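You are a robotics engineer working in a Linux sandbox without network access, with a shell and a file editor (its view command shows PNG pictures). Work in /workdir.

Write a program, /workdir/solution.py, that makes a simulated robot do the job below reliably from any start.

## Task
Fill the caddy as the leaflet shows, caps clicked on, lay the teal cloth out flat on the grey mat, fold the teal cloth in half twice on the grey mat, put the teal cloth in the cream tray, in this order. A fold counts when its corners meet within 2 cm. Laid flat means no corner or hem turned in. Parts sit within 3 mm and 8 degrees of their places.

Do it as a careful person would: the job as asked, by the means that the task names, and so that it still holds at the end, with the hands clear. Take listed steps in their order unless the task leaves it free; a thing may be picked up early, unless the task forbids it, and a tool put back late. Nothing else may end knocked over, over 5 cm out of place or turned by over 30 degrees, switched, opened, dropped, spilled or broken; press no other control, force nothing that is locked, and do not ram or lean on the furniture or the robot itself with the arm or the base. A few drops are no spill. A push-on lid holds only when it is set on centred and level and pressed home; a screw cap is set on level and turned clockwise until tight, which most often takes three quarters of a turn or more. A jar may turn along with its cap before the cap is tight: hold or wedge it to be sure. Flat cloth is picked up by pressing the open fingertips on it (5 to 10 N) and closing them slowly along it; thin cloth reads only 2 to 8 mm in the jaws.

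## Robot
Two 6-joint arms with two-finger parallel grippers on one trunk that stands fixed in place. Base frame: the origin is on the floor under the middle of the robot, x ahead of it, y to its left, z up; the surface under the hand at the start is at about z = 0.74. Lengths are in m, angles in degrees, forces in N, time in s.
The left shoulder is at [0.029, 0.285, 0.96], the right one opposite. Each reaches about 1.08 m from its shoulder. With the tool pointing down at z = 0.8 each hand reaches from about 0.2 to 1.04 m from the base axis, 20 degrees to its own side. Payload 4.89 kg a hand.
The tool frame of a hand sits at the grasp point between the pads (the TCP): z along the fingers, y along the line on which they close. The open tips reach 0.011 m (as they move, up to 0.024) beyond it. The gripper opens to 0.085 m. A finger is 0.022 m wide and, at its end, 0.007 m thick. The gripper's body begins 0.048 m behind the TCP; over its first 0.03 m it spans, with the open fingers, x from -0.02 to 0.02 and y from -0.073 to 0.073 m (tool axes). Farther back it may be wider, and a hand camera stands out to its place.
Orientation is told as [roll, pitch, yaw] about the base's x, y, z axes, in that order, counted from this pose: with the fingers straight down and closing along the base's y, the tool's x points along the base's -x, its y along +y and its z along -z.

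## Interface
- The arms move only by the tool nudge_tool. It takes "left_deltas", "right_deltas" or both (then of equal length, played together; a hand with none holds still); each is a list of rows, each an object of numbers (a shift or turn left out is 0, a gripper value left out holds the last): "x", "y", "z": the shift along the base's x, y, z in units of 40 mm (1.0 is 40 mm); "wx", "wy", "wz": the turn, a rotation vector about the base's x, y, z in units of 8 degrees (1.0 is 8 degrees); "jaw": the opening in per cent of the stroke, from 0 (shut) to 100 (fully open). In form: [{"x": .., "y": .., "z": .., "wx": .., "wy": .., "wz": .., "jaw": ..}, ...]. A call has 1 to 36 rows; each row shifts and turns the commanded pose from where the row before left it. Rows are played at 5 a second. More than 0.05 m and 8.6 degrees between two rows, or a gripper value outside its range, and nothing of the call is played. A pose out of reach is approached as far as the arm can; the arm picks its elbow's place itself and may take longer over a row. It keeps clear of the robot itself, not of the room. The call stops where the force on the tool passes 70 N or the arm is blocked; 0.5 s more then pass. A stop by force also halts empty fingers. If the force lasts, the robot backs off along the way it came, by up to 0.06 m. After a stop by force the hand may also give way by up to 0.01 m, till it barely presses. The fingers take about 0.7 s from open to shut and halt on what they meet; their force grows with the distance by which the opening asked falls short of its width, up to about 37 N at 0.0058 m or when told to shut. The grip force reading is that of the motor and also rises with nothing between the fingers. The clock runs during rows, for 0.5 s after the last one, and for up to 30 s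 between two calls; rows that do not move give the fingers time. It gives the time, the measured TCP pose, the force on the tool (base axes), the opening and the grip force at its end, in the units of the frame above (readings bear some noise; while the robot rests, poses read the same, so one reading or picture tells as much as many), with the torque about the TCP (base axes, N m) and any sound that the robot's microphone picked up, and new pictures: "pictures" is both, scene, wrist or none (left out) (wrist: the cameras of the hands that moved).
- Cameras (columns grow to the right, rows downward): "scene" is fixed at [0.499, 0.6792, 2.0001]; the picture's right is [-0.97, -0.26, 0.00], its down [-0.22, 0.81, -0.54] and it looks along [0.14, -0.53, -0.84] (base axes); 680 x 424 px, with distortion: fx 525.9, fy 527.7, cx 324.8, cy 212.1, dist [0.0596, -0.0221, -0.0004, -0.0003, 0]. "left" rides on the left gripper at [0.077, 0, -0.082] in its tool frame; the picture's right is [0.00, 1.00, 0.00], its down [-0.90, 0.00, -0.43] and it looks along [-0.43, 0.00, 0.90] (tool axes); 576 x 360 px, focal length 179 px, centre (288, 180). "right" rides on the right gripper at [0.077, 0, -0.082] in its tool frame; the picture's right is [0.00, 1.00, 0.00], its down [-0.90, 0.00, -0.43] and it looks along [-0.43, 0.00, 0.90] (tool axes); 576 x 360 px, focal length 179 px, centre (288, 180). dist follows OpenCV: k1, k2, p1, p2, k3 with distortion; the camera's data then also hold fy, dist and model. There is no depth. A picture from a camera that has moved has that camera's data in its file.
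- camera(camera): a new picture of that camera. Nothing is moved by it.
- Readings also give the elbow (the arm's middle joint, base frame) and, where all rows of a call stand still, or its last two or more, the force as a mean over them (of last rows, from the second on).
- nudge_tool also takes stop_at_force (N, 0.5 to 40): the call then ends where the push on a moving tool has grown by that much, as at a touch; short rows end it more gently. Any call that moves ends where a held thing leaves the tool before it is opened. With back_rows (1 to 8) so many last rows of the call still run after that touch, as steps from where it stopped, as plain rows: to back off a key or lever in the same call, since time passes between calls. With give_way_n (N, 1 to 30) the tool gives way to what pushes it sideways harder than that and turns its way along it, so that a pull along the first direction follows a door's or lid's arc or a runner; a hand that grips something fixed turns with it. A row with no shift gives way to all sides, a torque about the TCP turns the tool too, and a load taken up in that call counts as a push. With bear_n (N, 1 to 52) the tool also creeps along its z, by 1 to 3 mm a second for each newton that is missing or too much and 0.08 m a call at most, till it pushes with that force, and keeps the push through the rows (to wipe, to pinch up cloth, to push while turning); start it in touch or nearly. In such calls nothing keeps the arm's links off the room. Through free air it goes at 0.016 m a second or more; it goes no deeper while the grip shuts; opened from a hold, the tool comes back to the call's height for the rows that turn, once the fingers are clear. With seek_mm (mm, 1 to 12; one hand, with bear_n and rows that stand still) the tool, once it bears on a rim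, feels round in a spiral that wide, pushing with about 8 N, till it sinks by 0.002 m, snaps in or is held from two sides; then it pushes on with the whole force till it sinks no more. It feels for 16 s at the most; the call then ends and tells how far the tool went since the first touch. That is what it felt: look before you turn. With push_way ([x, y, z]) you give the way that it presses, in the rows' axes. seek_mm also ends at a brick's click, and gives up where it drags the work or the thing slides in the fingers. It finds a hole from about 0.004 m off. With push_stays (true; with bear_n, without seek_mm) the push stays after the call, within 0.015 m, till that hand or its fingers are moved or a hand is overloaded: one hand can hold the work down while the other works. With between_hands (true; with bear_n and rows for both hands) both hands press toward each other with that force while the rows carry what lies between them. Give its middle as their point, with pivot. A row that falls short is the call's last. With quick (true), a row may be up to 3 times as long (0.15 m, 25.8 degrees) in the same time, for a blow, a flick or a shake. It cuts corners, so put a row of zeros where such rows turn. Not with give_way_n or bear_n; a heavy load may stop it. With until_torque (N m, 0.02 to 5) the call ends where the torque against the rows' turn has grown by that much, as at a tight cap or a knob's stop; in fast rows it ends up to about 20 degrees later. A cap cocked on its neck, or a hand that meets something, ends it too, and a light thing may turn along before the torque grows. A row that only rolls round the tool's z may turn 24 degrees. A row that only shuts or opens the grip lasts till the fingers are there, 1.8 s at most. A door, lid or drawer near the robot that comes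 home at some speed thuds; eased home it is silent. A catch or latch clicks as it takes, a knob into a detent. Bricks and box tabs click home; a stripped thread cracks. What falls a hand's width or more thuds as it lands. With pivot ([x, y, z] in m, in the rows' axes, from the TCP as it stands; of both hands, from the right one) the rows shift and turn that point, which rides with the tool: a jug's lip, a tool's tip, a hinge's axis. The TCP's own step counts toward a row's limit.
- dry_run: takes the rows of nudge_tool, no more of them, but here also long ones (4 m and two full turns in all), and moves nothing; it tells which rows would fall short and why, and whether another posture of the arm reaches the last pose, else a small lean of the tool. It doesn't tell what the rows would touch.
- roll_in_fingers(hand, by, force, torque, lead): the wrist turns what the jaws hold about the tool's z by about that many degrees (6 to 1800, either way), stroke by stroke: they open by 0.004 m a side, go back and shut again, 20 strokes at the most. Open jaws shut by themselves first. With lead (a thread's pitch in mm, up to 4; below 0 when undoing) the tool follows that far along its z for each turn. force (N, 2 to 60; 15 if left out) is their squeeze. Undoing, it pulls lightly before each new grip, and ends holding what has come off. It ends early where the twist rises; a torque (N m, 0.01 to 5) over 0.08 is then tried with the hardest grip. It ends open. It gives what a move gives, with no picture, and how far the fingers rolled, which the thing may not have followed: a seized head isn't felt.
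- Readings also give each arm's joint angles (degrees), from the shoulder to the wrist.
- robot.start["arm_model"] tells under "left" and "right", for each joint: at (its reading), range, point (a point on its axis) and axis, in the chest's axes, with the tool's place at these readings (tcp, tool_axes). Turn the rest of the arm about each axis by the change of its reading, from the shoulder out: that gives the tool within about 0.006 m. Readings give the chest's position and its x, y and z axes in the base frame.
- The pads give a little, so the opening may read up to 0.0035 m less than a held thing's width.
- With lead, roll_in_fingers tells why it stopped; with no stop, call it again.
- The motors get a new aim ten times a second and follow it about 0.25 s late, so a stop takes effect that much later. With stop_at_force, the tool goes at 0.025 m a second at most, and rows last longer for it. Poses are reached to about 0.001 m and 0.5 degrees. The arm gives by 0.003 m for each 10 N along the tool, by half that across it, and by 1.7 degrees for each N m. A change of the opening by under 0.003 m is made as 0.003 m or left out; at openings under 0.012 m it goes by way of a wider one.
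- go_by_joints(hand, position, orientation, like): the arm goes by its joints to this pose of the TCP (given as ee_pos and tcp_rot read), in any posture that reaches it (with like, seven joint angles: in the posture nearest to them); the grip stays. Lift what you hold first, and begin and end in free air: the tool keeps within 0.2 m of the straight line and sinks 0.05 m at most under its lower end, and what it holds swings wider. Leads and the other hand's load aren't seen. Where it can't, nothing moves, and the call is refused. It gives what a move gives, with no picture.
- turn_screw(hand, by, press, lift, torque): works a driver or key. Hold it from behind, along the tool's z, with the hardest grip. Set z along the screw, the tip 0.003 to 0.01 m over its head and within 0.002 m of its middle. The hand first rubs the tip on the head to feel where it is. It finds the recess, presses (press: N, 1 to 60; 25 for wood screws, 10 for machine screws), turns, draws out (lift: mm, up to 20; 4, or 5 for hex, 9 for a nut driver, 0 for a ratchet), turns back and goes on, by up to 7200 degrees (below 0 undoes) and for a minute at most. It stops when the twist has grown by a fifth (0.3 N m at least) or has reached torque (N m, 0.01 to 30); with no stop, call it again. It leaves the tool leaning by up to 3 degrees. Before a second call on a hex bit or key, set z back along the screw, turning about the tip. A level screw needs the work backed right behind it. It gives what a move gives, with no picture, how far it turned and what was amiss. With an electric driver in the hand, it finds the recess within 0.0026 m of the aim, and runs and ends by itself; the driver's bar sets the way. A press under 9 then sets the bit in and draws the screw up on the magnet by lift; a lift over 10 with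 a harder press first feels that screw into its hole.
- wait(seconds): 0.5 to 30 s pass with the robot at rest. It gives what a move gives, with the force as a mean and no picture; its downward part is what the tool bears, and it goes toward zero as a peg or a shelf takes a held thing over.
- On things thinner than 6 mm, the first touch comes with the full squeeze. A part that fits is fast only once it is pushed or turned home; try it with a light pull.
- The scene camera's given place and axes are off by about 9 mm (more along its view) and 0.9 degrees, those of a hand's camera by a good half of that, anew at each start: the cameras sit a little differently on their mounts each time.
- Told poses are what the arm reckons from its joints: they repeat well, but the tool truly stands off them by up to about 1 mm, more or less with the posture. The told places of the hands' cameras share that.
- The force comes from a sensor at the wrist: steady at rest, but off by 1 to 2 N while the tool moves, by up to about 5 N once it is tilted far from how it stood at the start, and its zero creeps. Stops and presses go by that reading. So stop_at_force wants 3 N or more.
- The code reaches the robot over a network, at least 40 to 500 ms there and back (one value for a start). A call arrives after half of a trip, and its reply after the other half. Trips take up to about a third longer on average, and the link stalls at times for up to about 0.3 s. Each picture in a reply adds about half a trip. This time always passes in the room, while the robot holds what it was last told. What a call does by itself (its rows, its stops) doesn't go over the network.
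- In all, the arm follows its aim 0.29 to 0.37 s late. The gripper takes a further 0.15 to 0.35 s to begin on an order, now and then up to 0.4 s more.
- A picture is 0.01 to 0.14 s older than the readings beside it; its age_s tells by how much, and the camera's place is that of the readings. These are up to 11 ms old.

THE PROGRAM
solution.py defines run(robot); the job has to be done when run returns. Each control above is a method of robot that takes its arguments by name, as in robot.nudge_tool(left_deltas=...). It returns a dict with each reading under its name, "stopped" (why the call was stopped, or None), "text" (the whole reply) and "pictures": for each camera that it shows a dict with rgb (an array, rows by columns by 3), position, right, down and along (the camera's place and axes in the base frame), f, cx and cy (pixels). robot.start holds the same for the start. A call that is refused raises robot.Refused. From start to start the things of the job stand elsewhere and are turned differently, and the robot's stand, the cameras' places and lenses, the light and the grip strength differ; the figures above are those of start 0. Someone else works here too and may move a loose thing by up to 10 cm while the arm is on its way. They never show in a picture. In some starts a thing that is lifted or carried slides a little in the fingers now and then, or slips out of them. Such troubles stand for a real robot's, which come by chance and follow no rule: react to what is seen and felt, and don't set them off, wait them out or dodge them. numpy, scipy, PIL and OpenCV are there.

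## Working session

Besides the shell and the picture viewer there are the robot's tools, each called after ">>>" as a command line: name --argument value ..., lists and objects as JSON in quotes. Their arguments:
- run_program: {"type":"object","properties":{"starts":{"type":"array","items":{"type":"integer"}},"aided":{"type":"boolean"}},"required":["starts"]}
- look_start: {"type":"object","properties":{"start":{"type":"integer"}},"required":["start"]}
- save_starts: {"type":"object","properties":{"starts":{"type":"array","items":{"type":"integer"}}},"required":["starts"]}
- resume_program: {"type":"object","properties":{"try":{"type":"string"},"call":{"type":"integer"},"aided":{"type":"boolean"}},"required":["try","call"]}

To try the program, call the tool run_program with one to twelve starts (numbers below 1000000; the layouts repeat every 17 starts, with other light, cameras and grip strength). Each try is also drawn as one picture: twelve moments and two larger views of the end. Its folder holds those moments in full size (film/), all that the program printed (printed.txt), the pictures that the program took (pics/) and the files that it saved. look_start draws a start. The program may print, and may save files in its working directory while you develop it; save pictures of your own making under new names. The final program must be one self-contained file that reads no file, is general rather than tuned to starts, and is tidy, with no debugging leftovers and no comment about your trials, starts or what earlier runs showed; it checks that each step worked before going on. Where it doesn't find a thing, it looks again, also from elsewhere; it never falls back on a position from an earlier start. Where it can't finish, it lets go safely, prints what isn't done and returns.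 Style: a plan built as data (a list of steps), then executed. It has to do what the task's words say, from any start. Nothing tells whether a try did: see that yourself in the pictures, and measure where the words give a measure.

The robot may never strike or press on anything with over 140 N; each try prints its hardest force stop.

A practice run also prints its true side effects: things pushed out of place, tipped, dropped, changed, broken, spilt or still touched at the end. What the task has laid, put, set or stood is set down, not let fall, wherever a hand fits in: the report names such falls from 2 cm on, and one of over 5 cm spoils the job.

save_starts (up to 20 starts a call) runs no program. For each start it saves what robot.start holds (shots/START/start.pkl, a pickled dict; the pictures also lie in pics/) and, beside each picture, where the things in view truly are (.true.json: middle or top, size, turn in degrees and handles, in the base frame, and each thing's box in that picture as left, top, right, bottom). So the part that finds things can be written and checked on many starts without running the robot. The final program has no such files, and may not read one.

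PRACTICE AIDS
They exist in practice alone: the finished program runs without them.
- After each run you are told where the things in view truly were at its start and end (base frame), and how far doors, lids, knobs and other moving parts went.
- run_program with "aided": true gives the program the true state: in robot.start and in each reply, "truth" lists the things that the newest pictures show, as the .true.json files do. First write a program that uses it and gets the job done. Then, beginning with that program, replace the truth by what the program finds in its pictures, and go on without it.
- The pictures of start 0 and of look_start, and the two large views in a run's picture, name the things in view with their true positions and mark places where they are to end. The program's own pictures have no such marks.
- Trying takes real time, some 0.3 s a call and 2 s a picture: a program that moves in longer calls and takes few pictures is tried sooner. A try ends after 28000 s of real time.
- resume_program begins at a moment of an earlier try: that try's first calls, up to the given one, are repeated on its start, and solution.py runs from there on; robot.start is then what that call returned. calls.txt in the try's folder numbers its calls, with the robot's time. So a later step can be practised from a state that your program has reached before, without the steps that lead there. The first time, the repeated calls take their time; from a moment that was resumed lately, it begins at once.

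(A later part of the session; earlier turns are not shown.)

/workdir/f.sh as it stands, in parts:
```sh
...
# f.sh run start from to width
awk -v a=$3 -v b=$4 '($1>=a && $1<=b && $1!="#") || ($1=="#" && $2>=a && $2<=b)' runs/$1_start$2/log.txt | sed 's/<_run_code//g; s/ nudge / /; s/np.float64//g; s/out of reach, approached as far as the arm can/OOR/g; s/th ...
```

```bash
cd /workdir; cat dev/d_parts.py dev/e_room.py
```

```text
# ---------------------------------------------------------------- finding the caddy and its parts

# A part is round. Its bands run from the top down, in mm: (colour, upper height, radius, lower height, radius).
# grip is the height at which the finger tips take it, and socket the colour of its place in the caddy.
Part = namedtuple("Part", "name socket radius height grip bands")


def part(name, socket, grip, *bands):
    return Part(name, socket, max(max(b[2], b[4]) for b in bands) / 1000, bands[0][1] / 1000, grip / 1000, bands)


def bottle(name, colour, radius, height):
    return part(name, colour, height - 38, ("pale", height, 7, height - 13, 7),
                (colour, height - 13, radius - 3, height - 15.5, radius), (colour, height - 15.5, radius, 36, radius),
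                ("pale", 36, radius, 15, radius), (colour, 15, radius, 0, radius))


def cap(colour, radius):
    return part(colour + " cap", colour, 4, (colour, 20, radius, 0, radius))


BOTTLES = {"green": bottle("lens polish bottle", "green", 13, 65), "red": bottle("alcohol bottle", "red", 15, 73),
           "blue": bottle("screen spray bottle", "blue", 17, 83)}
CAPS = {"green": cap("green", 11), "red": cap("red", 13), "blue": cap("blue", 15)}
TOOLS = [
    part("putty pot", "pale", 22, ("pale", 42, 16, 35, 16), ("pale", 35, 16, 32, 19), ("pale", 32, 19, 0, 19)),
    part("air blower", "orange", 23, (None, 82, 2, 54, 4), ("orange", 54, 11, 40, 21), ("orange", 40, 21, 0, 21)),
    part("swab tube", "yellow", 28, ("pale", 54, 11.5, 47, 11.5), ("yellow", 47, 11.5, 44, 14),
         ("yellow", 44, 14, 37, 14), ("pale", 37, 14, 16, 14), ("yellow", 16, 14, 0, 14)),
    part("lens brush", "purple", 24, (None, 69, 8, 62, 10), (None, 62, 10, 42, 7.5), ("purple", 42, 9, 39, 11),
         ("purple", 39, 11, 0, 11))]
PARTS = [*BOTTLES.values(), *CAPS.values(), *TOOLS]

# Sockets by colour: the place in the caddy's own axes and the radius of the coloured rim.
SOCKETS = {"pale": (-0.028, -0.079, 0.0225), "purple": (-0.028, -0.027, 0.0145), "orange": (-0.028, 0.027, 0.0245),
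           "yellow": (-0.028, 0.081, 0.0175), "green": (0.028, -0.06, 0.0165), "red": (0.028, 0.0, 0.0185),
           "blue": (0.028, 0.06, 0.0205)}
CADDY_HALF = np.array([0.058, 0.108])
RIM_Z, SOCKET_FLOOR_Z = TABLE_Z + 0.02, TABLE_Z + 0.004


class Caddy(namedtuple("Caddy", "centre yaw")):
    def socket(self, colour):
        x, y, _ = SOCKETS[colour]
        return self.centre + x * heading(self.yaw) + y * heading(self.yaw + 90)

    def covers(self, xy, margin=0.0):
        local = (xy - self.centre) @ frame(self.yaw)
        return np.all(np.abs(local) < CADDY_HALF + margin, -1)


def overhead(views, grid, colour, z):
    """A colour's likeness on the level z, averaged over the views that see each cell."""
    total, count = 0.0, 0.0
    for view in views:
        pixels = grid.pixels(view, z)
        seen = view.sees(pixels)
        total, count = total + view.sample(pixels, view.colour(colour)) * seen, count + seen
    return (total / np.maximum(count, 1)).astype(np.float32)


def ring_mean(image, grid, inner, outer):
    reach = int(outer / grid.cell) + 1
    radius = np.hypot(*np.mgrid[-reach:reach + 1, -reach:reach + 1]) * grid.cell
    kernel = ((radius >= inner) & (radius <= outer)).astype(np.float32)
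    return cv2.filter2D(image, -1, kernel / kernel.sum(), borderType=cv2.BORDER_CONSTANT)


def find_table(views, mat):
    """The outline of the table top: the rectangle around the wood that joins the mat."""
    grid = Grid(mat.centre - [0.6, 1.0], mat.centre + [0.6, 1.0], 0.005)
    wood = cv2.morphologyEx((overhead(views, grid, "wood", TABLE_Z) > 0.5).astype(np.uint8), cv2.MORPH_OPEN, disc(2))
    labels, _ = ndimage.label(wood | (np.abs(grid.xy - mat.centre).max(-1) < MAT_SIDE / 2 + 0.02))
    top = (labels == labels[tuple(grid.index(mat.centre).astype(int))]) & (wood > 0)
    local = (grid.xy[top] - mat.centre) @ frame(mat.yaw)
    return Table(mat, *np.percentile(local, [0.2, 99.8], axis=0))


class Table(namedtuple("Table", "mat low high")):
    def covers(self, xy, margin=0.0):
        local = (xy - self.mat.centre) @ frame(self.mat.yaw)
        return np.all((local > self.low - margin) & (local < self.high + margin), -1)


def find_caddy(views, grid):
    """The caddy, roughly: where the rims of all colours stand in their pattern."""
    rims = {}
    for colour, (_, _, radius) in SOCKETS.items():
        image = overhead(views, grid, colour, RIM_Z)
        rims[colour] = (ring_mean(image, grid, radius - 0.003, radius + 0.002)
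                        - ring_mean(image, grid, radius + 0.004, radius + 0.008))
    found = []
    for yaw in np.arange(-180, 180, 3.0):
        origin = Caddy(np.zeros(2), yaw)
        score = sum(ndimage.shift(rim, -np.round(origin.socket(colour) / grid.cell), order=0)
                    for colour, rim in rims.items()) / len(rims)
        found.append((score.max(), yaw, grid.best(score)))
    score, yaw, centre = max(found, key=lambda f: f[0])
    find_caddy.score = score  #DEV
    return Caddy(centre, yaw) if score > 0.13 else None


def fit_caddy(view, caddy):
    """The caddy's exact place from the rims in a close view; None if they aren't about where they were."""
    angles = np.arange(0, 360, 7.5)
    spokes = np.column_stack([np.cos(np.radians(angles)), np.sin(np.radians(angles))])
    bright = view.rgb.max(2)
    values = np.r_[caddy.centre, caddy.yaw]
    for reach, tolerance in ((0.007, 0.0015), (0.003, 0.0005), (0.0025, 0.0003)):
        now, steps, marks = Caddy(values[:2], values[2]), np.linspace(-reach, reach, 29), {}
        for colour, (_, _, radius) in SOCKETS.items():
            def pixels(offset):
                points = now.socket(colour) + spokes[:, None] * (radius + steps + offset)[:, None]
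                return view.project(lifted(points, RIM_Z))
            middle = pixels(0)
            ridge = view.sample(middle, bright) - np.maximum(*(view.sample(pixels(o), bright) for o in (-0.003, 0.003)))
            ridge = ridge * (view.sample(middle, view.colour(colour)) > 0.3) * view.sees(middle)
            weight = np.clip(ridge - 0.5 * ridge.max(1, keepdims=True), 0, None) + 1e-9
            points = now.socket(colour) + spokes * (radius + weight @ steps / weight.sum(1))[:, None]
            marks[colour] = points[ridge.max(1) > 15]

        def misfit(v):
            return np.concatenate([np.linalg.norm(points - Caddy(v[:2], v[2]).socket(colour), axis=1) - SOCKETS[colour][2]
                                   for colour, points in marks.items()])

        if sum(map(len, marks.values())) < 40:
            return None
        fit = least_squares(misfit, values, loss="cauchy", f_scale=tolerance, x_scale=[0.001, 0.001, 1])
        values = fit.x
    fit_caddy.fit = fit; fit_caddy.marks = marks  #DEV
    return Caddy(values[:2], values[2]) if np.sum(np.abs(fit.fun) < 0.0007) >= 45 else None


def draw_part(view, thing, foot):
    """How the part would look standing there: the picture's window, its colours in it, and the rim around it."""
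    box = np.array(np.meshgrid([-1, 1], [-1, 1], [0, 1])).reshape(3, -1).T
    corners = view.project(foot + box * [thing.radius + 0.007, thing.radius + 0.007, thing.height])
    low, high = np.floor(corners.min(0)).astype(int), np.ceil(corners.max(0)).astype(int)
    if np.any(high - low > 260):
        return None
    fine = (np.stack(np.meshgrid(np.arange(2 * (high[0] - low[0])), np.arange(2 * (high[1] - low[1]))), -1) - 0.5) / 2
    rays = view.rays(low + fine)
    slope = (rays[..., :2] / np.minimum(rays[..., 2:], -1e-3)).astype(np.float32)
    free, nearest, layers = np.ones(fine.shape[:2], bool), np.inf, {}
    for colour, top, top_radius, bottom, bottom_radius in thing.bands:
        gap = np.inf
        for share in np.linspace(0, 1, int(top - bottom) // 2 + 2):
            z = foot[2] + (top + share * (bottom - top)) / 1000
            offset = slope * np.float32(z - view.origin[2]) + (view.origin[:2] - foot[:2]).astype(np.float32)
            gap = np.minimum(gap, np.hypot(offset[..., 0], offset[..., 1])
                             - np.float32(top_radius + share * (bottom_radius - top_radius)) / 1000)
        if colour:
            layers[colour] = layers.get(colour, False) | (free & (gap < 0))
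        free, nearest = free & (gap >= 0), np.minimum(nearest, gap)

    def shrink(mask):
        return cv2.resize(mask.astype(np.float32), tuple(high - low), interpolation=cv2.INTER_AREA)

    return low, {colour: shrink(mask) for colour, mask in layers.items()}, shrink(nearest < 0.005)


def match_part(view, thing, foot, reach):
    """Shifts the part's drawing by up to reach pixels to where it fits best: the new foot and the fit, 0 to 1."""
    drawn = draw_part(view, thing, foot)
    if drawn is None:
        return foot, None
    low, layers, near = drawn
    window = np.stack(np.meshgrid(np.arange(-reach, near.shape[1] + reach), np.arange(-reach, near.shape[0] + reach)), -1)
    seen = view.sample(window + low, view.clear)
    body = sum(layers.values())
    if cv2.matchTemplate(seen, body, cv2.TM_CCORR)[reach, reach] < 0.6 * body.sum():
        return foot, None
    score, weights = 0.0, 0.0
    for colour, layer in layers.items():
        image = view.sample(window + low, view.colour(colour)) * seen
        region = near if colour != "pale" or len(layers) == 1 else body
        weight = np.sqrt(layer.sum()) * (0.7 if colour == "pale" else 1.0)
        both = cv2.matchTemplate(image, layer, cv2.TM_CCORR)
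        either = cv2.matchTemplate(image, region, cv2.TM_CCORR) + cv2.matchTemplate(seen, layer, cv2.TM_CCORR)
        score, weights = score + weight * 2 * both / (either + 1), weights + weight
    score = score / weights
    if list(layers) == ["pale"]:
        outline = cv2.morphologyEx(body, cv2.MORPH_GRADIENT, disc(1))
        edges = view.sample(window + low, view.colour("edge"))
        score = score * (0.3 + 0.7 * cv2.matchTemplate(edges, outline, cv2.TM_CCORR) / outline.sum())
    row, column = np.unravel_index(np.argmax(score), score.shape)
    shift = np.array([column, row], float) - reach
    for axis, line, k in ((0, score[row], column), (1, score[:, column], row)):
        if 0 < k < 2 * reach:
            shift[axis] += 0.5 * (line[k - 1] - line[k + 1]) / min(line[k - 1] - 2 * line[k] + line[k + 1], -1e-9)
    level = foot + 0.7 * thing.height * UP
    return at(view.on_plane(view.project(level) + shift, level[2]), foot[2]), float(score.max())


def fit_part(view, thing, foot, reach=8):
    for pixels in (reach, 2, 1):
        foot, quality = match_part(view, thing, foot, pixels)
        if quality is None:
            return foot, 0.0
    return foot, quality


def find_part(views, grid, thing, allowed):
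    """The place, among the allowed cells, that looks most like the part standing on the table, and how much so."""
    coloured = [band for band in thing.bands if band[0]]
    score = 0.0
    for colour in dict.fromkeys(band[0] for band in coloured):
        _, top, _, _, radius = next(band for band in coloured if band[0] == colour)
        image = overhead(views, grid, colour, TABLE_Z + top / 1000)
        score = score + (ring_mean(image, grid, 0, radius / 1000)
                         - 0.7 * ring_mean(image, grid, radius / 1000 + 0.004, radius / 1000 + 0.01))
    score, found = score * allowed, []
    for _ in range(4):
        xy = grid.best(score)
        score[np.linalg.norm(grid.xy - xy, axis=-1) < 0.015] = 0
        fits = [fit for fit in (match_part(view, thing, at(xy, TABLE_Z), 3) for view in views) if fit[1] is not None]
        if fits:
            quality = np.array([q for _, q in fits])
            found.append((quality.sum() / (len(fits) + 0.15), np.median([foot[:2] for foot, _ in fits], 0)))
    return max(found, key=lambda f: f[0])[::-1] if found else (None, 0.0)


# ---------------------------------------------------------------- the workplace

TRAVEL_Z = 0.93


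class Workplace:
    """The robot and what it knows of the table."""

    def __init__(self, robot):
        self.rig = Rig(robot)
        self.mat = self.table = self.caddy = self.tray = None
        self.standing = {}
        self.placed = {}

    def spot(self, ahead, left):
        """A point of the table, counted from the middle of the mat."""
        return self.mat.centre + frame(self.mat.yaw) @ [ahead, left]

    def grid(self, cell):
        corners = np.array([self.spot(x, y) for x in (self.table.low[0], self.table.high[0])
                            for y in (self.table.low[1], self.table.high[1])])
        return Grid(corners.min(0), corners.max(0), cell)

    def hover(self, hand, xy, z, yaw=0.0, gap=STROKE, lean=(0.0, 0.0)):
        return Pose(at(xy, z), self.rig.leaning(hand, at(xy, z), down(yaw, lean)), gap)

    def travel(self, hand, pose, height=TRAVEL_Z):
        """The way to a pose over everything that stands on the table."""
        here, goal = self.rig.position(hand), pose.position
        if dist(here[:2], goal[:2]) < 0.01:
            return [pose]
        way = []
        if here[2] < height - 0.01:
            way.append(Pose(at(here, height), self.rig.leaning(hand, at(here, height), self.rig.axes(hand))))
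        if goal[2] < height - 0.01:
            way.append(Pose(at(goal, height), self.rig.leaning(hand, at(goal, height), pose.axes), pose.gap))
        return way + [pose]

    def fly(self, height=TRAVEL_Z, still=0, **poses):
        for _ in range(3):
            paths = {hand: self.travel(hand, pose, height) for hand, pose in poses.items()}
            if self.rig.move(still=still, **paths) or not self.rig.felt_leave():
                return

    def look_from(self, hand, pose, height=TRAVEL_Z):
        self.fly(height, 1, **{hand: pose})
        return self.rig.look(hand)

    def parked(self, hand, gap=STROKE):
        return self.hover(hand, self.spot(-0.17, 0.38 * SIDE[hand]), 1.0, gap=gap)


def get_bearings(place):
    """Finds the mat and the table, and learns on the mat's edges how the hand cameras sit."""
    rig = place.rig
    views = [rig.view(name, picture) for name, picture in rig.robot.start["pictures"].items()]
    for ahead in (0.45, 0.6, 0.7):
        place.mat = find_mat(views)
        if place.mat:
            break
        rig.move(still=1, **{hand: place.hover(hand, (ahead, 0.25 * SIDE[hand]), 1.1) for hand in HANDS})
        views = [rig.look(name) for name in rig.cameras]
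    if not place.mat:
        raise Failed("the grey mat is not to be seen")

    views, mats = {hand: [] for hand in HANDS}, {}
    for shift in (0.0, 0.03, -0.04):
        for ahead, out, z, yaw, lean in ((-0.04, 0.17, 1.0, 0, 0), (-0.04, 0.17, 0.94, 75, 0), (0.0, 0.17, 0.89, 0, -20),
                                         (-0.04, 0.17, 0.94, -75, 0), (-0.1, 0.3, 0.98, 0, -10)):
            rig.move(still=2, **{hand: place.hover(hand, place.spot(ahead + shift, out * SIDE[hand]), z, yaw * SIDE[hand],
                                                   lean=(lean, 0)) for hand in HANDS})
            for hand in HANDS:
                views[hand].append(rig.look(hand))
        mats = {hand: calibrate(rig.cameras[hand], views[hand], place.mat) for hand in HANDS}
        if all(mats.values()):
            place.mat = Square(*np.array([np.mean(values, 0) for values in zip(*mats.values())], object))
            place.table = find_table(views["left"] + views["right"], place.mat)
            note(place.mat, place.table[1:], [rig.cameras[h].mount for h in HANDS])  #DEV
            return
    raise Failed("the hand cameras can't be lined up on the mat")
```

```bash
cd /workdir; cat dev/f_caddy.py dev/x_caddy.py; cat sheet.py; ls runs | tail -60 | tr '\n' ' '
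```

```text
# ---------------------------------------------------------------- filling the caddy

WORKER = "right"
CAMERA_BEHIND = 0.077
JAW_ROOM = 0.016
CAP_OVERLAP = 0.013
TRIES = 5


def survey(place, wanted, wide=False):
    """Looks over the caddy's end of the table and notes where the caddy and the loose parts stand."""
    rounds = [((-0.02, -0.24, 0.97), (-0.02, -0.48, 0.97)), ((-0.12, -0.36, 0.93), (0.04, -0.38, 0.99)),
              ((-0.06, -0.06, 0.99), (-0.06, -0.58, 0.99))]
    grid, views = place.grid(0.002), []
    grid = Grid(grid.low, (grid.xy[-1, -1, 0], place.spot(0, 0.3)[1]), grid.cell)
    for number, spots in enumerate(rounds):
        views += [place.look_from(WORKER, place.hover(WORKER, place.spot(x, y), z)) for x, y, z in spots]
        if wide and number == 0:
            continue
        if place.caddy is None:
            place.caddy = find_caddy(views, grid)
        if place.caddy is None:
            continue
        allowed = place.table.covers(grid.xy) & ~place.caddy.covers(grid.xy)
        for thing in PARTS:
            if thing not in place.placed:
                xy, quality = find_part(views, grid, thing, allowed)
                note('survey', thing.name, xy, round(quality, 2))  #DEV
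                if quality > 0.45:
                    place.standing[thing] = xy
        if wanted is None or wanted in place.standing:
            return
    raise Failed(f"the {wanted.name if place.caddy and wanted else 'caddy'} is not to be seen")


def pitched(yaw, pitch):
    return down(yaw, pitch * heading(yaw))


def look_down_on(place, xy, yaw, z, gap=STROKE):
    """A picture with the camera right over the point, or as near to that as the arm reaches."""
    for offset in (CAMERA_BEHIND, 0.05, 0.02):
        pose = Pose(at(xy + offset * heading(yaw), z), down(yaw), gap)
        if place.rig.reaches(WORKER, pose.position, pose.axes):
            return place.look_from(WORKER, pose, z)
    return place.look_from(WORKER, place.hover(WORKER, xy, z, yaw, gap), z)


def measure_caddy(place):
    for _ in range(3):
        if place.caddy is None:
            survey(place, None)
        view = look_down_on(place, place.caddy.centre - [0.02, 0.0], 0.0, 0.89)
        place.caddy = fit_caddy(view, place.caddy)
        if place.caddy:
            return view
    raise Failed("the caddy's sockets can't be made out")


def widest_above(thing, height):
    radii = [max(r1, r2) / 1000 for _, top, r1, _, r2 in thing.bands if top / 1000 > height]
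    return max(radii, default=None)


def grasp_yaw(place, thing, xy, pitch):
    """The turn of the hand that keeps the fingers and their links farthest from the part's neighbours."""
    half = thing.radius + JAW_ROOM / 2
    boxes = [(thing.grip - 0.004, (0.012, half + 0.014)), (thing.grip + 0.034, (0.02, half + 0.032))]
    others = [(other, spot, 0.0) for other, spot in place.standing.items() if other != thing]
    others += [(other, place.caddy.socket(other.socket), z - TABLE_Z) for other, z in place.placed.items()]

    def room(yaw):
        least = 0.015
        for height, size in boxes:
            behind = np.array([(height - thing.grip) * np.tan(np.radians(pitch)), 0.0])
            circles = [(spot, widest_above(other, height - raised)) for other, spot, raised in others]
            if height < RIM_Z - TABLE_Z:
                circles += [(place.caddy.socket(colour), rim + 0.002) for colour, (_, _, rim) in SOCKETS.items()]
            for spot, radius in circles:
                if radius:
                    outside = np.abs((spot - xy) @ frame(yaw) + behind) - size
                    least = min(least, np.linalg.norm(np.maximum(outside, 0)) + min(outside.max(), 0) - radius)
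        return least - 2e-5 * abs(yaw)

    return max(np.arange(-90, 91, 7.5), key=room)


def pick_up(place, thing, pitch):
    """Takes the part from the table. Gives the TCP's height over the part's foot, or None if it isn't in the hand."""
    rig = place.rig
    if thing not in place.standing:
        survey(place, thing)
    xy = place.standing[thing]
    yaw, gap = grasp_yaw(place, thing, xy, pitch), 2 * thing.radius + JAW_ROOM
    foot, quality = fit_part(look_down_on(place, xy, yaw, 0.885, gap), thing, at(xy, TABLE_Z), 14)
    note('pick', thing.name, yaw, foot, round(quality, 2))  #DEV
    if quality < 0.62:
        del place.standing[thing]
        return None
    place.standing[thing] = foot[:2]

    axes = pitched(yaw, pitch)
    tips = foot + (thing.grip + 0.011 * np.sin(np.radians(pitch))) * UP
    grasp = tips - tip_reach(2 * thing.radius) * axes[:, 2]
    if thing.height > 0.03:
        grasp[:2] -= 0.006 * np.tan(np.radians(pitch)) * heading(yaw) * -1
    rig.go(WORKER, Pose(at(grasp, 0.885), axes), Pose(grasp + (thing.height - thing.grip + 0.012) * UP), still=1)
    seen, quality = fit_part(rig.look(WORKER), thing, foot, 6)
    note('hover', (seen - foot) * 1000, round(quality, 2))  #DEV
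    if quality < 0.5 or dist(seen, foot) > 0.005 or not rig.go(WORKER, Pose(grasp), step=0.01, stop_at_force=6):
        rig.go(WORKER, Pose(at(rig.position(WORKER), 0.885)))
        return None
    rig.go(WORKER, Pose(grasp), still=1)
    rig.set_gap(**{WORKER: 2 * thing.radius - 0.008})
    height = rig.position(WORKER)[2] - TABLE_Z
    offset = axes.T @ (foot - grasp)
    del place.standing[thing]
    if holds(place, thing):
        rig.go(WORKER, Pose(grasp + 0.02 * UP), step=0.01)
        rig.go(WORKER, Pose(at(grasp, 0.865 + height)))
    if holds(place, thing):
        return offset
    rig.set_gap(**{WORKER: gap})
    rig.go(WORKER, Pose(at(grasp, TRAVEL_Z)))
    return None


def holds(place, thing):
    return -0.0055 < place.rig.gap(WORKER) - 2 * thing.radius < 0.003


def pitch_for(place, thing):
    """How far the fingers must point forward for the arm to reach the part's place in the caddy."""
    xy = place.caddy.socket(thing.socket)
    for pitch in (0, 5, 10, 15, 20):
        if place.rig.reaches(WORKER, at(xy + [0.004, 0], 0.89 + thing.grip), pitched(place.caddy.yaw, pitch)):
            break
    return pitch


def let_go(place, thing):
    rig = place.rig
    rig.set_gap(**{WORKER: 2 * thing.radius + 0.009})
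    here = rig.position(WORKER)
    rig.go(WORKER, Pose(here + (thing.height - thing.grip + 0.01) * UP), step=0.015)
    rig.go(WORKER, Pose(at(here, 0.89)))


def set_in_socket(place, thing):
    rig = place.rig
    for _ in range(TRIES):
        pitch = pitch_for(place, thing)
        offset = pick_up(place, thing, pitch)
        if offset is None:
            continue
        axes = pitched(place.caddy.yaw, pitch)

        def over(z):
            return at(place.caddy.socket(thing.socket), z) - axes @ offset

        rig.go(WORKER, Pose(over(0.865), axes), still=1)
        view = rig.look(WORKER)
        caddy = fit_caddy(view, place.caddy)
        note('caddy', caddy, 'inhand', fit_part(view, thing, rig.position(WORKER) + rig.axes(WORKER) @ offset, 6), rig.position(WORKER) + rig.axes(WORKER) @ offset)  #DEV
        rig.go(WORKER, Pose(over(RIM_Z + 0.012)), still=1)
        rig.go(WORKER, Pose(over(RIM_Z + 0.008), axes), still=1)
        rig.go(WORKER, Pose(over(SOCKET_FLOOR_Z - 0.004)), step=0.003, stop_at_force=4)
        note('seat', (rig.position(WORKER) - over(SOCKET_FLOOR_Z)) * 1000)  #DEV
        let_go(place, thing)
        place.placed[thing] = SOCKET_FLOOR_Z
        view = measure_caddy(place)
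        foot, quality = fit_part(view, thing, at(place.caddy.socket(thing.socket), SOCKET_FLOOR_Z), 4)
        note('placed', thing.name, (foot[:2] - place.caddy.socket(thing.socket)) * 1000, round(quality, 2), place.caddy)  #DEV
        return
    raise Failed(f"the {thing.name} can't be put in")


def put_cap_on(place, colour):
    rig, thing, host = place.rig, CAPS[colour], BOTTLES[colour]
    seat = SOCKET_FLOOR_Z + host.height - CAP_OVERLAP
    for _ in range(TRIES):
        pitch = pitch_for(place, host)
        xy = place.caddy.socket(colour)
        neck, quality = fit_part(look_down_on(place, xy, 0.0, 0.885), host, at(xy, SOCKET_FLOOR_Z), 4)
        note('neck', (neck[:2] - xy) * 1000, quality)  #DEV
        offset = pick_up(place, thing, pitch)
        if offset is None:
            continue
        axes = pitched(place.caddy.yaw, pitch)

        def over(z):
            return at(neck, z) - axes @ offset

        rig.go(WORKER, Pose(over(0.865), axes), still=1)
        view = rig.look(WORKER)
        note('inhand', fit_part(view, thing, rig.position(WORKER) + rig.axes(WORKER) @ offset, 6), rig.position(WORKER) + rig.axes(WORKER) @ offset)  #DEV
        rig.go(WORKER, Pose(over(seat + CAP_OVERLAP + 0.01)), still=1)
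        rig.go(WORKER, Pose(over(seat + CAP_OVERLAP + 0.006), axes), still=1)
        rig.go(WORKER, Pose(over(seat - 0.004)), step=0.002, stop_at_force=4)
        note('touch', (rig.position(WORKER) - over(seat)) * 1000)  #DEV
        for force in (10, 18, 28):
            rig.play({WORKER: [{}] * 5}, bear_n=force, push_way=[0, 0, -1])
            note('press', force, (rig.position(WORKER) - over(seat)) * 1000)  #DEV
        rig.go(WORKER, Pose(rig.position(WORKER) + 0.008 * UP), step=0.003)
        let_go(place, thing)
        place.placed[thing] = seat
        view = measure_caddy(place)
        return
    raise Failed(f"the {thing.name} can't be put on")


def run(robot):
    global CLOTHLOG; CLOTHLOG=False
    place=Workplace(robot)
    get_bearings(place)
    survey(place,None)
    measure_caddy(place)
    for t in BOTTLES.values(): set_in_socket(place,t)
    for c in CAPS: put_cap_on(place,c)
    for t in TOOLS: set_in_socket(place,t)
import sys,glob,logs
import cv2,numpy as np
# sheet.py RUN pattern cols size [starts] : one row (or more) per start
n=int(sys.argv[1]); pat=sys.argv[2]; cols=int(sys.argv[3]); sz=int(sys.argv[4]); only=sys.argv[5:]
ims=[]; flow=pat.endswith('+'); pat=pat.rstrip('+')
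for d in logs.runs(n):
    s=d.split('start')[-1]
    if only and s not in only: continue
    fs=sorted(f for p in pat.split(',') for f in glob.glob(d+'/[0-9][0-9][0-9][0-9]_'+p+'.png'))
    for f in fs:
        im=cv2.imread(f); k=sz/max(im.shape[:2]); im=cv2.resize(im,None,fx=k,fy=k,interpolation=cv2.INTER_AREA); t=np.zeros((sz,sz,3),np.uint8); t[:im.shape[0],:im.shape[1]]=im[:sz,:sz]
        cv2.putText(t,s+' '+f.split('/')[-1][:-4].lstrip('0'),(2,11),0,.4,(0,255,255)); ims.append(t)
    while len(ims)%cols and not flow: ims.append(np.zeros((sz,sz,3),np.uint8))
while len(ims)%cols: ims.append(np.zeros((sz,sz,3),np.uint8))
cv2.imwrite('v/a.png',np.vstack([np.hstack(ims[i:i+cols]) for i in range(0,len(ims),cols)]))
011_start7 012_start7 013_start7 014_start7 015_start7 016_start7 017_start7 018_start7 019_start7 020_start7 021_start7 022_start7 023_start7 024_start7 025_start0 025_start1 025_start10 025_start15 025_start16 025_start2 025_start3 025_start4 025_start5 025_start6 025_start8 025_start9 026_start0 026_start1 026_start11 026_start15 026_start16 026_start2 026_start3 026_start4 026_start5 026_start6 026_start8 026_start9 027_start0 028_start0 029_start0 030_start0 031_start0 032_start0 033_start0 034_start8 035_start8 036_start8 037_start1 037_start10 037_start11 037_start12 037_start13 037_start14 037_start15 037_start2 037_start4 037_start5 037_start7 037_start8 
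```

View /workdir/start0/pics/000_scene.png

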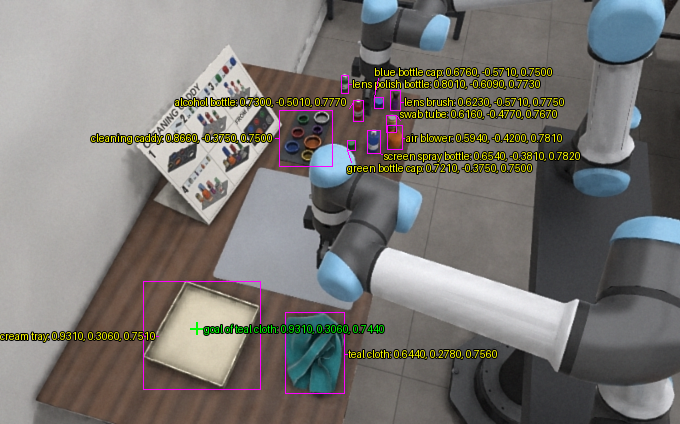

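```bash
cd /workdir; for f in dev/x_f1.py dev/x_f2.py dev/x_f3.py dev/x_f4.py dev/x_f5.py dev/x_p1.py dev/x_c5.py dev/x_c6.py dev/x_c7.py; do echo "--- $f"; cat $f | cut -c1-220; done
```

```text
--- dev/x_f1.py
def run(robot):
    place=resume(robot,'008_start7'); rig=place.rig
    c=cloth_truth(place)[:,:2]
    rig.move(**{h:place.travel(h,place.hover(h,place.spot(-.05,.2*SIDE[h]),.92)) for h in HANDS})
    side=unit(c[1]-c[2]); out=-across(side); ang=bearing(out)
    mid=(c[1]+c[2])/2-out*.137; w=.25
    pinch2(place,{h:mid+side*w/2*SIDE[h] for h in HANDS},{h:ang-90*SIDE[h] for h in HANDS},.04)
    rig.move(.02,**pair(place,mid,ang,w,.17),still=2)
    ang=50; way=heading(ang); end=place.spot(0,0)-way*.065
    rig.move(.02,**pair(place,end+way*.16,ang,w,.165),still=2)
    rig.move(.015,**pair(place,end+way*.015,ang,w,.03,tilt=20)); rig.move(.01,**pair(place,end,ang,w,.008,tilt=30),still=1)
    rig.set_gap(left=.025,right=.025)
    rig.move(.015,**{h:Pose(rig.position(h)-.06*rig.axes(h)[:,2]) for h in HANDS})
    o=overview(place,'fold')
    mid,a,b,ang=rect(o); note(mid,a,b,ang); side=heading(ang+90); S=25
    spots={'left':mid+side*(edge_at(o,mid,side)-.004-.011*np.cos(np.radians(S))),'right':mid-side*(edge_at(o,mid,-side)-.018)}
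    w=dist(*spots.values()); mid=sum(spots.values())/2
    rig.move(**{h:place.travel(h,place.hover(h,mid+side*.15*SIDE[h],.92,ang-90*SIDE[h])) for h in HANDS})
    pinch2(place,spots,{h:ang-90*SIDE[h] for h in HANDS},.046,8,{h:-side*SIDE[h]*S for h in HANDS})
    handpics(place,'pin')
    rig.move(.02,**pair(place,mid,ang,w,.17,S),still=2); scenepic(place,'hang')
    ang=0; way=heading(ang); end=place.spot(0,0)-way*.1
    rig.move(.02,**pair(place,end+way*.16,ang,w,.16,S),still=2)
    rig.move(.015,**pair(place,end+way*.015,ang,w,.03,S)); rig.move(.01,**pair(place,end,ang,w,.012,S),still=1)
    rig.set_gap(left=.03,right=.03)
    rig.move(.015,**{h:Pose(rig.position(h)-.06*rig.axes(h)[:,2]) for h in HANDS})
    overview(place,'fold')
--- dev/x_f2.py
def run(robot):
    place=resume(robot,'008_start7'); rig=place.rig
    o=overview(place,'before')
    (cx,cy),(a,b),ang=cv2.minAreaRect((o.points*1000).astype(np.float32)); mid=np.array([cx,cy])/1000
    if a<b: a,b,ang=b,a,ang+90
    ang=wrap(ang,180); note(mid,a,b,ang); w=b/1000-.04; side=heading(ang+90); S=20
    rig.move(**{h:place.travel(h,place.hover(h,mid+side*.15*SIDE[h],.92,ang-90*SIDE[h])) for h in HANDS})
    pinch2(place,{h:mid+side*w/2*SIDE[h] for h in HANDS},{h:ang-90*SIDE[h] for h in HANDS},.046,8,{h:-side*SIDE[h]*S for h in HANDS})
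    rig.move(.02,**pair(place,mid,ang,w,.17,S),still=2); scenepic(place,'hang')
    ang=0; way=heading(ang); end=place.spot(0,0)-way*.1
    rig.move(.02,**pair(place,end+way*.16,ang,w,.16,S),still=2)
    rig.move(.015,**pair(place,end+way*.015,ang,w,.03,S,20)); rig.move(.01,**pair(place,end,ang,w,.012,S,30),still=1)
    scenepic(place,'down')
    rig.set_gap(left=.03,right=.03)
    rig.move(.015,**{h:Pose(rig.position(h)-.06*rig.axes(h)[:,2]) for h in HANDS})
    overview(place,'fold')
--- dev/x_f3.py
def run(robot):
    place=resume(robot,'008_start7'); rig=place.rig
    mid=np.array([.7286,.0679]); ang=-39.7; side=heading(ang+90); way=heading(ang)
    for s,inner,lean,force,pl in ((.11,.02,0,8,1),(-.1,.02,4,8,1),(0.035,.02,4,16,1),(-.035,.02,0,8,0)):
        h='left'; gap=inner+.012
        pinch2(place,{h:mid+side*(.075+.012-gap/2)+way*s},{h:ang},gap,force,{h:-side*lean},.004,{h:-side*pl})
        rig.go(h,Pose(rig.position(h)+.02*UP),step=.01,still=1)
        keep('pin',cv2.resize(np.clip(rig.look(h).raw[110:260,213:363,::-1],0,255).astype(np.uint8),(300,300)))
        note(SPY.truth['teal cloth']['own_corners'])
        rig.go(h,Pose(rig.position(h)-.028*UP+at(side*.01,0)),step=.01)
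        rig.set_gap(left=.03)
        rig.go(h,Pose(rig.position(h)+.06*UP),step=.02)
    overview(place,'fold')
--- dev/x_f4.py
RETREAT,INSIDE=0.022,0.003
def run(robot):
    global CLOTHLOG; CLOTHLOG=False
    place=resume(robot,'026_start0'); rig=place.rig
    fold_again(place)
--- dev/x_f5.py
LEAN,TRAVEL=2,.036
def run(robot):
    global CLOTHLOG; CLOTHLOG=False
    place=resume(robot,'026_start0'); rig=place.rig
    put_in_tray(place)
--- dev/x_p1.py
def run(robot):
    global CLOTHLOG; CLOTHLOG=False
    place=resume(robot,'026_start0'); rig=place.rig
    o=overview(place); q=Quad(o,60); out=heading(q.yaw); h='left'
    place.fly(right=aside(place,'right'))
    for v,l0,l1,fixed in ((-.8,5,16,1),(.8,10,16,1),(-.27,5,16,0),(.27,16,16,1)):
        o=look_at_cloth(place,h,q.centre)
        g=plough(place,h,o.edge(q.point(0,v),out),out,.044,l0,l1,fixed)
        rise(place,[h],.015,still=1); crop(place,h,'pin',f'{l0} {l1} {fixed} {g}'); note(truth())
        rise(place,[h],-.025); rig.set_gap(left=.03); rise(place,[h],.05)
    status(place,'end')
--- dev/x_c5.py
def run(robot):
    place=resume(robot,'008_start7'); rig=place.rig
    o=overview(place,'before','right'); c=corners(o)
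    for way,gap,a in ((1,.038,.013),(-1,.038,.013)):
        rig.move(**{h:place.travel(h,place.hover(h,place.spot(0.0,.17*SIDE[h]),.9)) for h in HANDS})
        side=unit(c[way,1].xy-c[way,-1].xy); out=across(side)*-way
        spots={h:c[way,int(SIDE[h])].xy-out*(a+gap/2)-side*SIDE[h]*.014 for h in HANDS}
        pinch2(place,spots,{h:closing_along(out,-90*SIDE[h]) for h in HANDS},gap)
        for h in HANDS:
            for k in range(2):
                if rig.gap(h)<.0006: pinch2(place,{h:spots[h]-out*.004},{h:closing_along(out,-90*SIDE[h])},gap+.008)
        w=dist(*spots.values())
        def both(x,h,w=w): return {hd:holding(place,hd,place.spot(x,w/2*SIDE[hd]),h,-90*SIDE[hd]) for hd in HANDS}
        rig.move(**both(0.0,.2)); rig.move(**both(-.16*way,.31),still=3); note(rig.force('left'),rig.force('right'))
        rig.move(.02,**both(-.16*way,.24)); rig.move(.02,**both(.03*way,.05));rig.move(.015,**both(.085*way,.016),still=1); handpics(place,'low')
        rig.move(.006,**both(.085*way,.003),still=1)
        rig.play({h:[{}]*4 for h in HANDS},bear_n=5,push_way=[0,0,-1]); handpics(place,'down')
        G=gap+.014
        rig.play({h:[{'x':way*.1}]*3+[{'jaw':100*g/STROKE,'x':way*G/7/2/.04} for g in np.linspace(0,G,8)[1:]]+[{}]*3 for h in HANDS},bear_n=5,push_way=[0,0,-1])
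        handpics(place,'open')
        rig.move(.02,**{h:Pose(rig.position(h)+.08*UP) for h in HANDS})
        o=overview(place,'laid'); c=corners(o)
--- dev/x_c6.py
def run(robot):
    place=resume(robot,'008_start7'); rig=place.rig
    o=overview(place,'before','right'); c=corners(o)
    for a,b in ((-1,1),(1,1),(-1,-1),(1,-1)):
        hand='left' if b>0 else 'right'; other=OTHER[hand]
        out=unit([a,b]); corner=c[a,b].xy
        anchor=corner-out*.27; 
        yaw=closing_along(out); note("stroke",a,b)
        rig.move(**{other:place.travel(other,holding(place,other,anchor,.03,0)._replace(gap=0.016),.86),hand:place.travel(hand,holding(place,hand,corner-out*.08,.03,yaw)._replace(gap=0.016),.86)})
        rig.move(.01,still=1,**{other:holding(place,other,anchor,.003,0),hand:holding(place,hand,corner-out*.08,.004,yaw)})
        rig.play({other:[{}]*5},bear_n=10,push_way=[0,0,-1],push_stays=True)
        rig.play({hand:[{}]*5},bear_n=2.5,push_way=[0,0,-1])
        rig.go(hand,Pose(rig.position(hand)+at(out*.12,0)),step=.008,bear_n=2.5,push_way=[0,0,-1])
        rig.move(.02,**{h:Pose(rig.position(h)+.08*UP) for h in HANDS})
        o=overview(place,'laid',hand); c=corners(o)
--- dev/x_c7.py
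def run(robot):
    place=resume(robot,'008_start7'); rig=place.rig
    c=cloth_truth(place)[:,:2]
    for force,step,gap,along in ((7,.008,.05,0),(3,.008,.05,0),(14,.008,.05,0),(7,.003,.05,0),(7,.008,.05,1)):
        side=unit(c[1]-c[2]); out=-across(side); note(out)
        spots={'left':c[1]-out*(.03+along*.015)-side*.05,'right':c[2]-out*(.03+along*.015)+side*.05}
        shift={'left':np.array([.03,0]),'right':np.array([.0,-0.0])}
        slide(place,spots,{h:closing_along(out if along else side,-90*SIDE[h]*along) for h in HANDS},np.array([.022,0.0]),gap,force,step)
        n=cloth_truth(place)[:,:2]; note(force,step,along,(n-c).ravel()); c=n
    overview(place,'laid')
```

```bash
cd /workdir; for d in runs/037_start{7,8,10,12,14,15}; do echo == $d; grep -E "# [0-9]+ (ERR|bared|gaps|DONE|END)" $d/log.txt | awk '/DONE lay_flat/{f=1} f' | sed 's/np.float64//g' | cut -c1-200; done
```

```text
== runs/037_start7
# 108 DONE lay_flat 204.1
# 117 gaps {'left': (0.0025, 34.3), 'right': (0.0025, 34.8)}
# 124 ERR [(17, 147, (38.0)), (-5, -145, (31.0)), (-6, -140, (33.0)), (-6, 138, (42.0))]
# 132 ERR [(3, 146, (20.0)), (6, -145, (2.0)), (-2, -139, (1.0)), (-7, 138, (1.0))]
# 132 DONE fold_once 245.8
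# 138 ERR [(7, 146, (20.0)), (2, -145, (2.0)), (-6, -139, (1.0)), (-4, 138, (1.0))]
# 147 ERR [(6, 142, (18.0)), (0, -141, (3.0)), (-4, -140, (1.0)), (-3, 138, (1.0))]
# 147 bared 0.01 0.0071 0.0019
# 156 ERR [(5, 140, (17.0)), (-2, -138, (3.0)), (-3, -140, (2.0)), (-1, 138, (1.0))]
# 156 bared 0.0081 0.0011 0.0081
# 162 gaps {'left': (0.0015, 34.6), 'right': (0.0019, 34.9)}
# 169 ERR [(51, -68, (38.0)), (17, -66, (42.0)), (-45, 47, (4.0)), (-23, 87, (3.0))]
# 177 ERR [(9, -73, (5.0)), (4, -61, (1.0)), (-16, 44, (4.0)), (4, 90, (1.0))]
# 177 END Lost('the second fold is askew')
== runs/037_start8
# 171 DONE lay_flat 345.6
# 180 gaps {'left': (0.0026, 32.8), 'right': (0.0026, 32.2)}
# 187 ERR [(-8, -150, (41.0)), (3, 144, (32.0)), (6, 151, (30.0)), (-1, -145, (47.0))]
# 195 ERR [(-8, -150, (1.0)), (3, 144, (1.0)), (4, 151, (2.0)), (1, -145, (1.0))]
# 195 DONE fold_once 390.3
# 201 ERR [(-9, -150, (1.0)), (3, 144, (1.0)), (5, 151, (2.0)), (0, -145, (1.0))]
# 210 ERR [(-7, -150, (1.0)), (5, 144, (1.0)), (4, 148, (2.0)), (-2, -142, (1.0))]
# 210 bared 0.01 0.0072 0.0018
# 219 ERR [(-6, -150, (1.0)), (7, 144, (1.0)), (2, 146, (2.0)), (-4, -140, (1.0))]
# 219 bared 0.0082 0.0012 0.008
# 225 gaps {'left': (0.0019, 33.2), 'right': (0.0019, 33.1)}
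# 232 ERR [(2, -63, (1.0)), (-58, -64, (1.0)), (21, 66, (33.0)), (35, 61, (35.0))]
# 240 ERR [(29, -65, (1.0)), (-35, -64, (1.0)), (2, 64, (1.0)), (4, 64, (2.0))]
# 240 END Lost('the second fold is askew')
== runs/037_start10
# 185 DONE lay_flat 392.6
# 194 gaps {'left': (0.0029, 5.6), 'right': (0.0029, 4.5)}
# 201 ERR [(11, 148, (34.0)), (-6, -144, (32.0)), (-10, -143, (30.0)), (5, 140, (40.0))]
# 209 ERR [(5, 146, (16.0)), (5, -146, (5.0)), (-1, -145, (4.0)), (-9, 144, (11.0))]
# 209 DONE fold_once 442.9
# 215 ERR [(6, 146, (16.0)), (4, -146, (5.0)), (-1, -145, (4.0)), (-9, 144, (11.0))]
# 224 ERR [(4, 143, (17.0)), (4, -142, (6.0)), (2, -143, (5.0)), (-10, 142, (12.0))]
# 224 bared 0.01 0.0065 0.0025
# 233 ERR [(4, 141, (16.0)), (2, -139, (6.0)), (4, -142, (6.0)), (-10, 140, (11.0))]
# 233 bared 0.0075 -0.0003 0.0096
# 239 gaps {'left': (0.0023, 8.9), 'right': (0.0029, 6.3)}
# 246 ERR [(19, -5, (43.0)), (-15, 2, (33.0)), (-16, -5, (25.0)), (12, 9, (35.0))]
# 254 ERR [(-4, -8, (11.0)), (-1, 1, (1.0)), (3, -2, (2.0)), (1, 9, (17.0))]
# 254 DONE fold_again 536.8
== runs/037_start12
# 212 DONE lay_flat 442.8
# 221 gaps {'left': (0.0027, 3.6), 'right': (0.0027, 5.4)}
# 228 ERR [(-1, 147, (44.0)), (8, -143, (33.0)), (3, -147, (32.0)), (-11, 143, (37.0))]
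# 236 ERR [(2, 147, (3.0)), (7, -145, (1.0)), (-1, -147, (4.0)), (-8, 145, (1.0))]
# 236 DONE fold_once 491.6
# 242 ERR [(0, 147, (3.0)), (9, -145, (1.0)), (1, -147, (4.0)), (-10, 145, (1.0))]
# 251 ERR [(-1, 143, (3.0)), (7, -143, (3.0)), (3, -145, (4.0)), (-9, 145, (1.0))]
# 251 bared 0.01 0.0034 0.0056
# 257 gaps {'left': (0.0048, 19.4), 'right': (0.002, 20.3)}
# 264 ERR [(29, -58, (35.0)), (27, -53, (36.0)), (-60, 50, (12.0)), (3, 61, (1.0))]
# 272 ERR [(6, -55, (2.0)), (-5, -49, (1.0)), (-32, 45, (4.0)), (31, 58, (1.0))]
# 272 END Lost('the second fold is askew')
== runs/037_start14
# 294 DONE lay_flat 549.6
# 303 gaps {'left': (0.0029, 4.7), 'right': (0.0026, 24.9)}
# 310 ERR [(-3, -144, (35.0)), (-5, -146, (30.0)), (3, 149, (32.0)), (5, 141, (35.0))]
# 318 ERR [(0, -145, (2.0)), (-2, -147, (1.0)), (0, 149, (1.0)), (2, 143, (3.0))]
# 318 DONE fold_once 591.6
# 324 ERR [(-1, -145, (2.0)), (-4, -147, (1.0)), (2, 149, (1.0)), (3, 143, (3.0))]
# 333 ERR [(-2, -142, (4.0)), (-2, -147, (3.0)), (3, 148, (1.0)), (1, 141, (4.0))]
# 333 bared 0.01 0.0006 0.0084
# 339 gaps {'left': (0.0019, 4.6), 'right': (0.0035, 4.6)}
# 346 ERR [(-6, 5, (39.0)), (-9, -10, (35.0)), (7, -4, (32.0)), (7, 8, (44.0))]
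# 354 ERR [(-9, 7, (9.0)), (2, -5, (1.0)), (5, -3, (1.0)), (2, 0, (8.0))]
# 354 DONE fold_again 657.2
# 367 gaps {'left': (0.0026, 4.1)}
# 369 ERR [(-8, 7, (10.0)), (2, -4, (1.0)), (4, -1, (1.0)), (3, -1, (16.0))]
# 380 ERR [(-3, 2, (4.0)), (16, -1, (3.0)), (18, 4, (5.0)), (-31, -6, (7.0))]
# 381 DONE put_in_tray 702.6
== runs/037_start15
# 134 DONE lay_flat 237.9
# 143 gaps {'left': (0.0024, 28.1), 'right': (0.0029, 3.1)}
# 150 ERR [(0, -154, (31.0)), (-1, -137, (35.0)), (-7, 153, (49.0)), (8, 138, (44.0))]
# 158 ERR [(6, -154, (6.0)), (3, -139, (4.0)), (-8, 154, (4.0)), (-1, 139, (12.0))]
# 158 DONE fold_once 278.8
# 164 ERR [(2, -154, (6.0)), (0, -139, (4.0)), (-4, 155, (4.0)), (2, 139, (12.0))]
# 173 ERR [(0, -150, (6.0)), (1, -139, (6.0)), (-3, 154, (5.0)), (2, 135, (12.0))]
# 173 bared 0.01 0.0071 0.0019
# 182 ERR [(0, -148, (5.0)), (3, -139, (6.0)), (-2, 153, (5.0)), (0, 134, (13.0))]
# 182 bared 0.0081 0.0018 0.0074
# 188 gaps {'left': (0.0024, 4.2), 'right': (0.0029, 6.2)}
# 195 ERR [(19, -59, (37.0)), (-31, 100, (3.0)), (-19, 27, (1.0)), (31, -67, (50.0))]
# 203 ERR [(-6, -56, (4.0)), (-1, 103, (1.0)), (1, 16, (1.0)), (6, -63, (8.0))]
# 203 END Lost('the second fold is askew')
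```

```bash
cd /workdir; for d in runs/037_start*; do echo "== ${d#*start}: $(grep -E "# [0-9]+ (LOST|edge|hem|TAUTEN|STROKE|DONE lay|TRUE laid|TRUE heap)" $d/log.txt | sed -E "s/np.float64//g; s/# ([0-9]+) /\1:/; s/TRUE laid [0-9.]+//; s/TRUE heap.*/HEAP/; s/\[[0-9, ]+\] \[/[/; s/\] 0\.[0-9]+$/]/; s/ +/ /g; s/0\././g; s/hem \[.*/HEM/; s/LOST the/LOST/" | tr '\n' '|' | cut -c1-900)"; done
```

```text
== 1: 18: .2 [24 -1 3 40]|21:HEAP|72:LOST cloth slipped from the fingers|80: .23 [20 1 11 1]|83:HEAP|92:LOST cloth slipped from the fingers|97: .24 [61 1 8 1]|100:HEAP|107:LOST hand is held up|116: .2 [ 1 4 6 21]|119:HEAP|127:LOST cloth slipped from the fingers|132: .22 [2 8 1 1]|135:HEAP|144:LOST cloth slipped from the fingers|149: .21 [35 3 1 26]|152:HEAP|160:LOST cloth slipped from the fingers|165: .23 [15 4 6 22]|168:HEAP|177:LOST cloth slipped from the fingers|182: .24 [ 5 8 1 -1]|185:HEAP|193:LOST cloth slipped from the fingers|198: .31 [16 10 1 1]|201:HEAP|210:LOST cloth slipped from the fingers|215: .41 [ 3 11 1 1]|218:HEAP|226:LOST cloth slipped from the fingers|231: .31 [ 1 8 1 41]|234:HEAP|242:LOST cloth slipped from the fingers|247: .28 [ 1 12 1 19]|250:HEAP|257:LOST hand is held up|265: .24 [ 1 1 1 14]|268:HEAP|277:LOST cloth slipped from the fingers|282: .22 [6 1 1 1]|285:HEAP|29
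== 10: 18: .2 [21 -1 2 14]|21:HEAP|158:edge .161 .291|172: .98 [2 4 1 1]|172:TAUTEN|185: .98 [1 4 1 1]|185:DONE lay_flat 392.6|
== 11: 18: .26 [14 -1 -1 16]|21:HEAP|82:edge .133 .256|95: .82 [ 8 1 1 10]|95:HEM|102:LOST hand is held up|109: .53 [26 3 14 14]|110:HEAP|247:edge .118 .289|261: .99 [ 1 7 10 13]|261:TAUTEN|274: 1.0 [ 1 6 10 13]|274:DONE lay_flat 519.6|
== 12: 18: .21 [ 0 -1 -1 14]|21:HEAP|128:edge -.018 .276|184:edge .143 .295|198: .96 [2 1 1 5]|198:TAUTEN|212: .99 [3 1 1 2]|212:DONE lay_flat 442.8|
== 13: 18: .16 [12 -1 -1 17]|21:HEAP|191:edge .126 .228|204: .74 [4 2 1 1]|204:HEM|211:LOST hand is held up|218: .24 [ 9 1 1 18]|221:HEAP|329:edge .139 .223|342: .78 [ 1 6 13 1]|342:HEM|363:edge .168 .285|376: .99 [1 1 8 1]|376:TAUTEN|389: 1.0 [1 1 9 1]|389:DONE lay_flat 761.7|
== 14: 18: .18 [12 -1 -1 28]|21:HEAP|207:edge .13 .258|220: .88 [10 1 18 1]|220:TAUTEN|233: .87 [ 2 1 12 1]|233:TAUTEN|246: .93 [2 2 9 1]|246:HEM|267:edge .165 .287|281: 1.0 [1 1 4 1]|281:TAUTEN|294: 1.0 [1 1 5 1]|294:DONE lay_flat 549.6|
== 15: 18: .28 [29 -1 5 3]|21:HEAP|107:edge .167 .293|121: 1.0 [ 2 1 1 11]|121:TAUTEN|134: 1.0 [ 2 1 1 11]|134:DONE lay_flat 237.9|
== 2: 18: .23 [24 -1 0 2]|21:HEAP|82:edge .116 .296|96: .96 [5 1 1 1]|96:HEM|97:LOST hand doesn't get to the cloth|102: .96 [5 1 1 1]|102:HEM|103:LOST hand doesn't get to the cloth|108: .96 [5 1 1 1]|108:HEM|109:LOST hand doesn't get to the cloth|114: .96 [5 1 1 1]|114:HEM|115:LOST hand doesn't get to the cloth|120: .96 [5 1 1 1]|120:HEM|121:LOST hand doesn't get to the cloth|126: .96 [5 1 1 1]|126:HEM|127:LOST hand doesn't get to the cloth|132: .96 [5 1 1 1]|132:HEM|133:LOST hand doesn't get to the cloth|138: .96 [5 1 1 1]|138:HEM|144:LOST hand is held up|151: .42 [ 4 1 18 15]|154:HEAP|243:edge -.008 .31|298:edge .096 .273|
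== 4: 18: .18 [28 -1 2 23]|21:HEAP|157:edge .137 .297|171: .97 [1 1 9 8]|171:TAUTEN|184: .91 [1 1 9 7]|184:HEM|205:edge .127 .295|219: .94 [1 1 4 1]|219:TAUTEN|232: .98 [1 1 4 1]|232:STROKE (1, 1)|245: .33 [1 4 1 9]|248:HEAP|310:edge .112 .207|323: .72 [1 3 5 1]|324:HEAP|411:edge .117 .068|
== 5: 18: .19 [ 2 -1 -1 18]|21:HEAP|130:edge .124 .278|144: .92 [ 1 13 2 1]|144:TAUTEN|157: .91 [ 1 12 3 1]|157:TAUTEN|170: .91 [ 1 12 4 1]|170:HEM|192:edge .156 .277|206: .94 [ 1 12 3 1]|206:TAUTEN|219: .67 [ 1 10 3 1]|219:HEM|242:edge .088 .281|297:edge -.019 .32|353:edge .16 .283|367: .97 [ 1 1 1 12]|367:TAUTEN|380: 1.0 [ 1 1 1 12]|380:DONE lay_flat 76.3|
== 7: 18: .24 [33 -1 -1 18]|21:HEAP|82:edge .143 .276|95: .97 [ 3 1 1 11]|95:TAUTEN|108: .99 [ 3 1 1 11]|108:DONE lay_flat 204.1|
== 8: 18: .21 [ 9 -1 4 19]|21:HEAP|108:edge .133 .281|122: .83 [ 3 1 16 1]|122:HEM|144:edge .16 .294|158: 1.0 [1 1 1 1]|158:TAUTEN|171: 1.0 [1 1 1 1]|171:DONE lay_flat 345.6|
```

```bash
cd /workdir; python3 sheet.py 37 'bare+' 6 260 7 8 10 12 14 15
```

```text
(no output)
```

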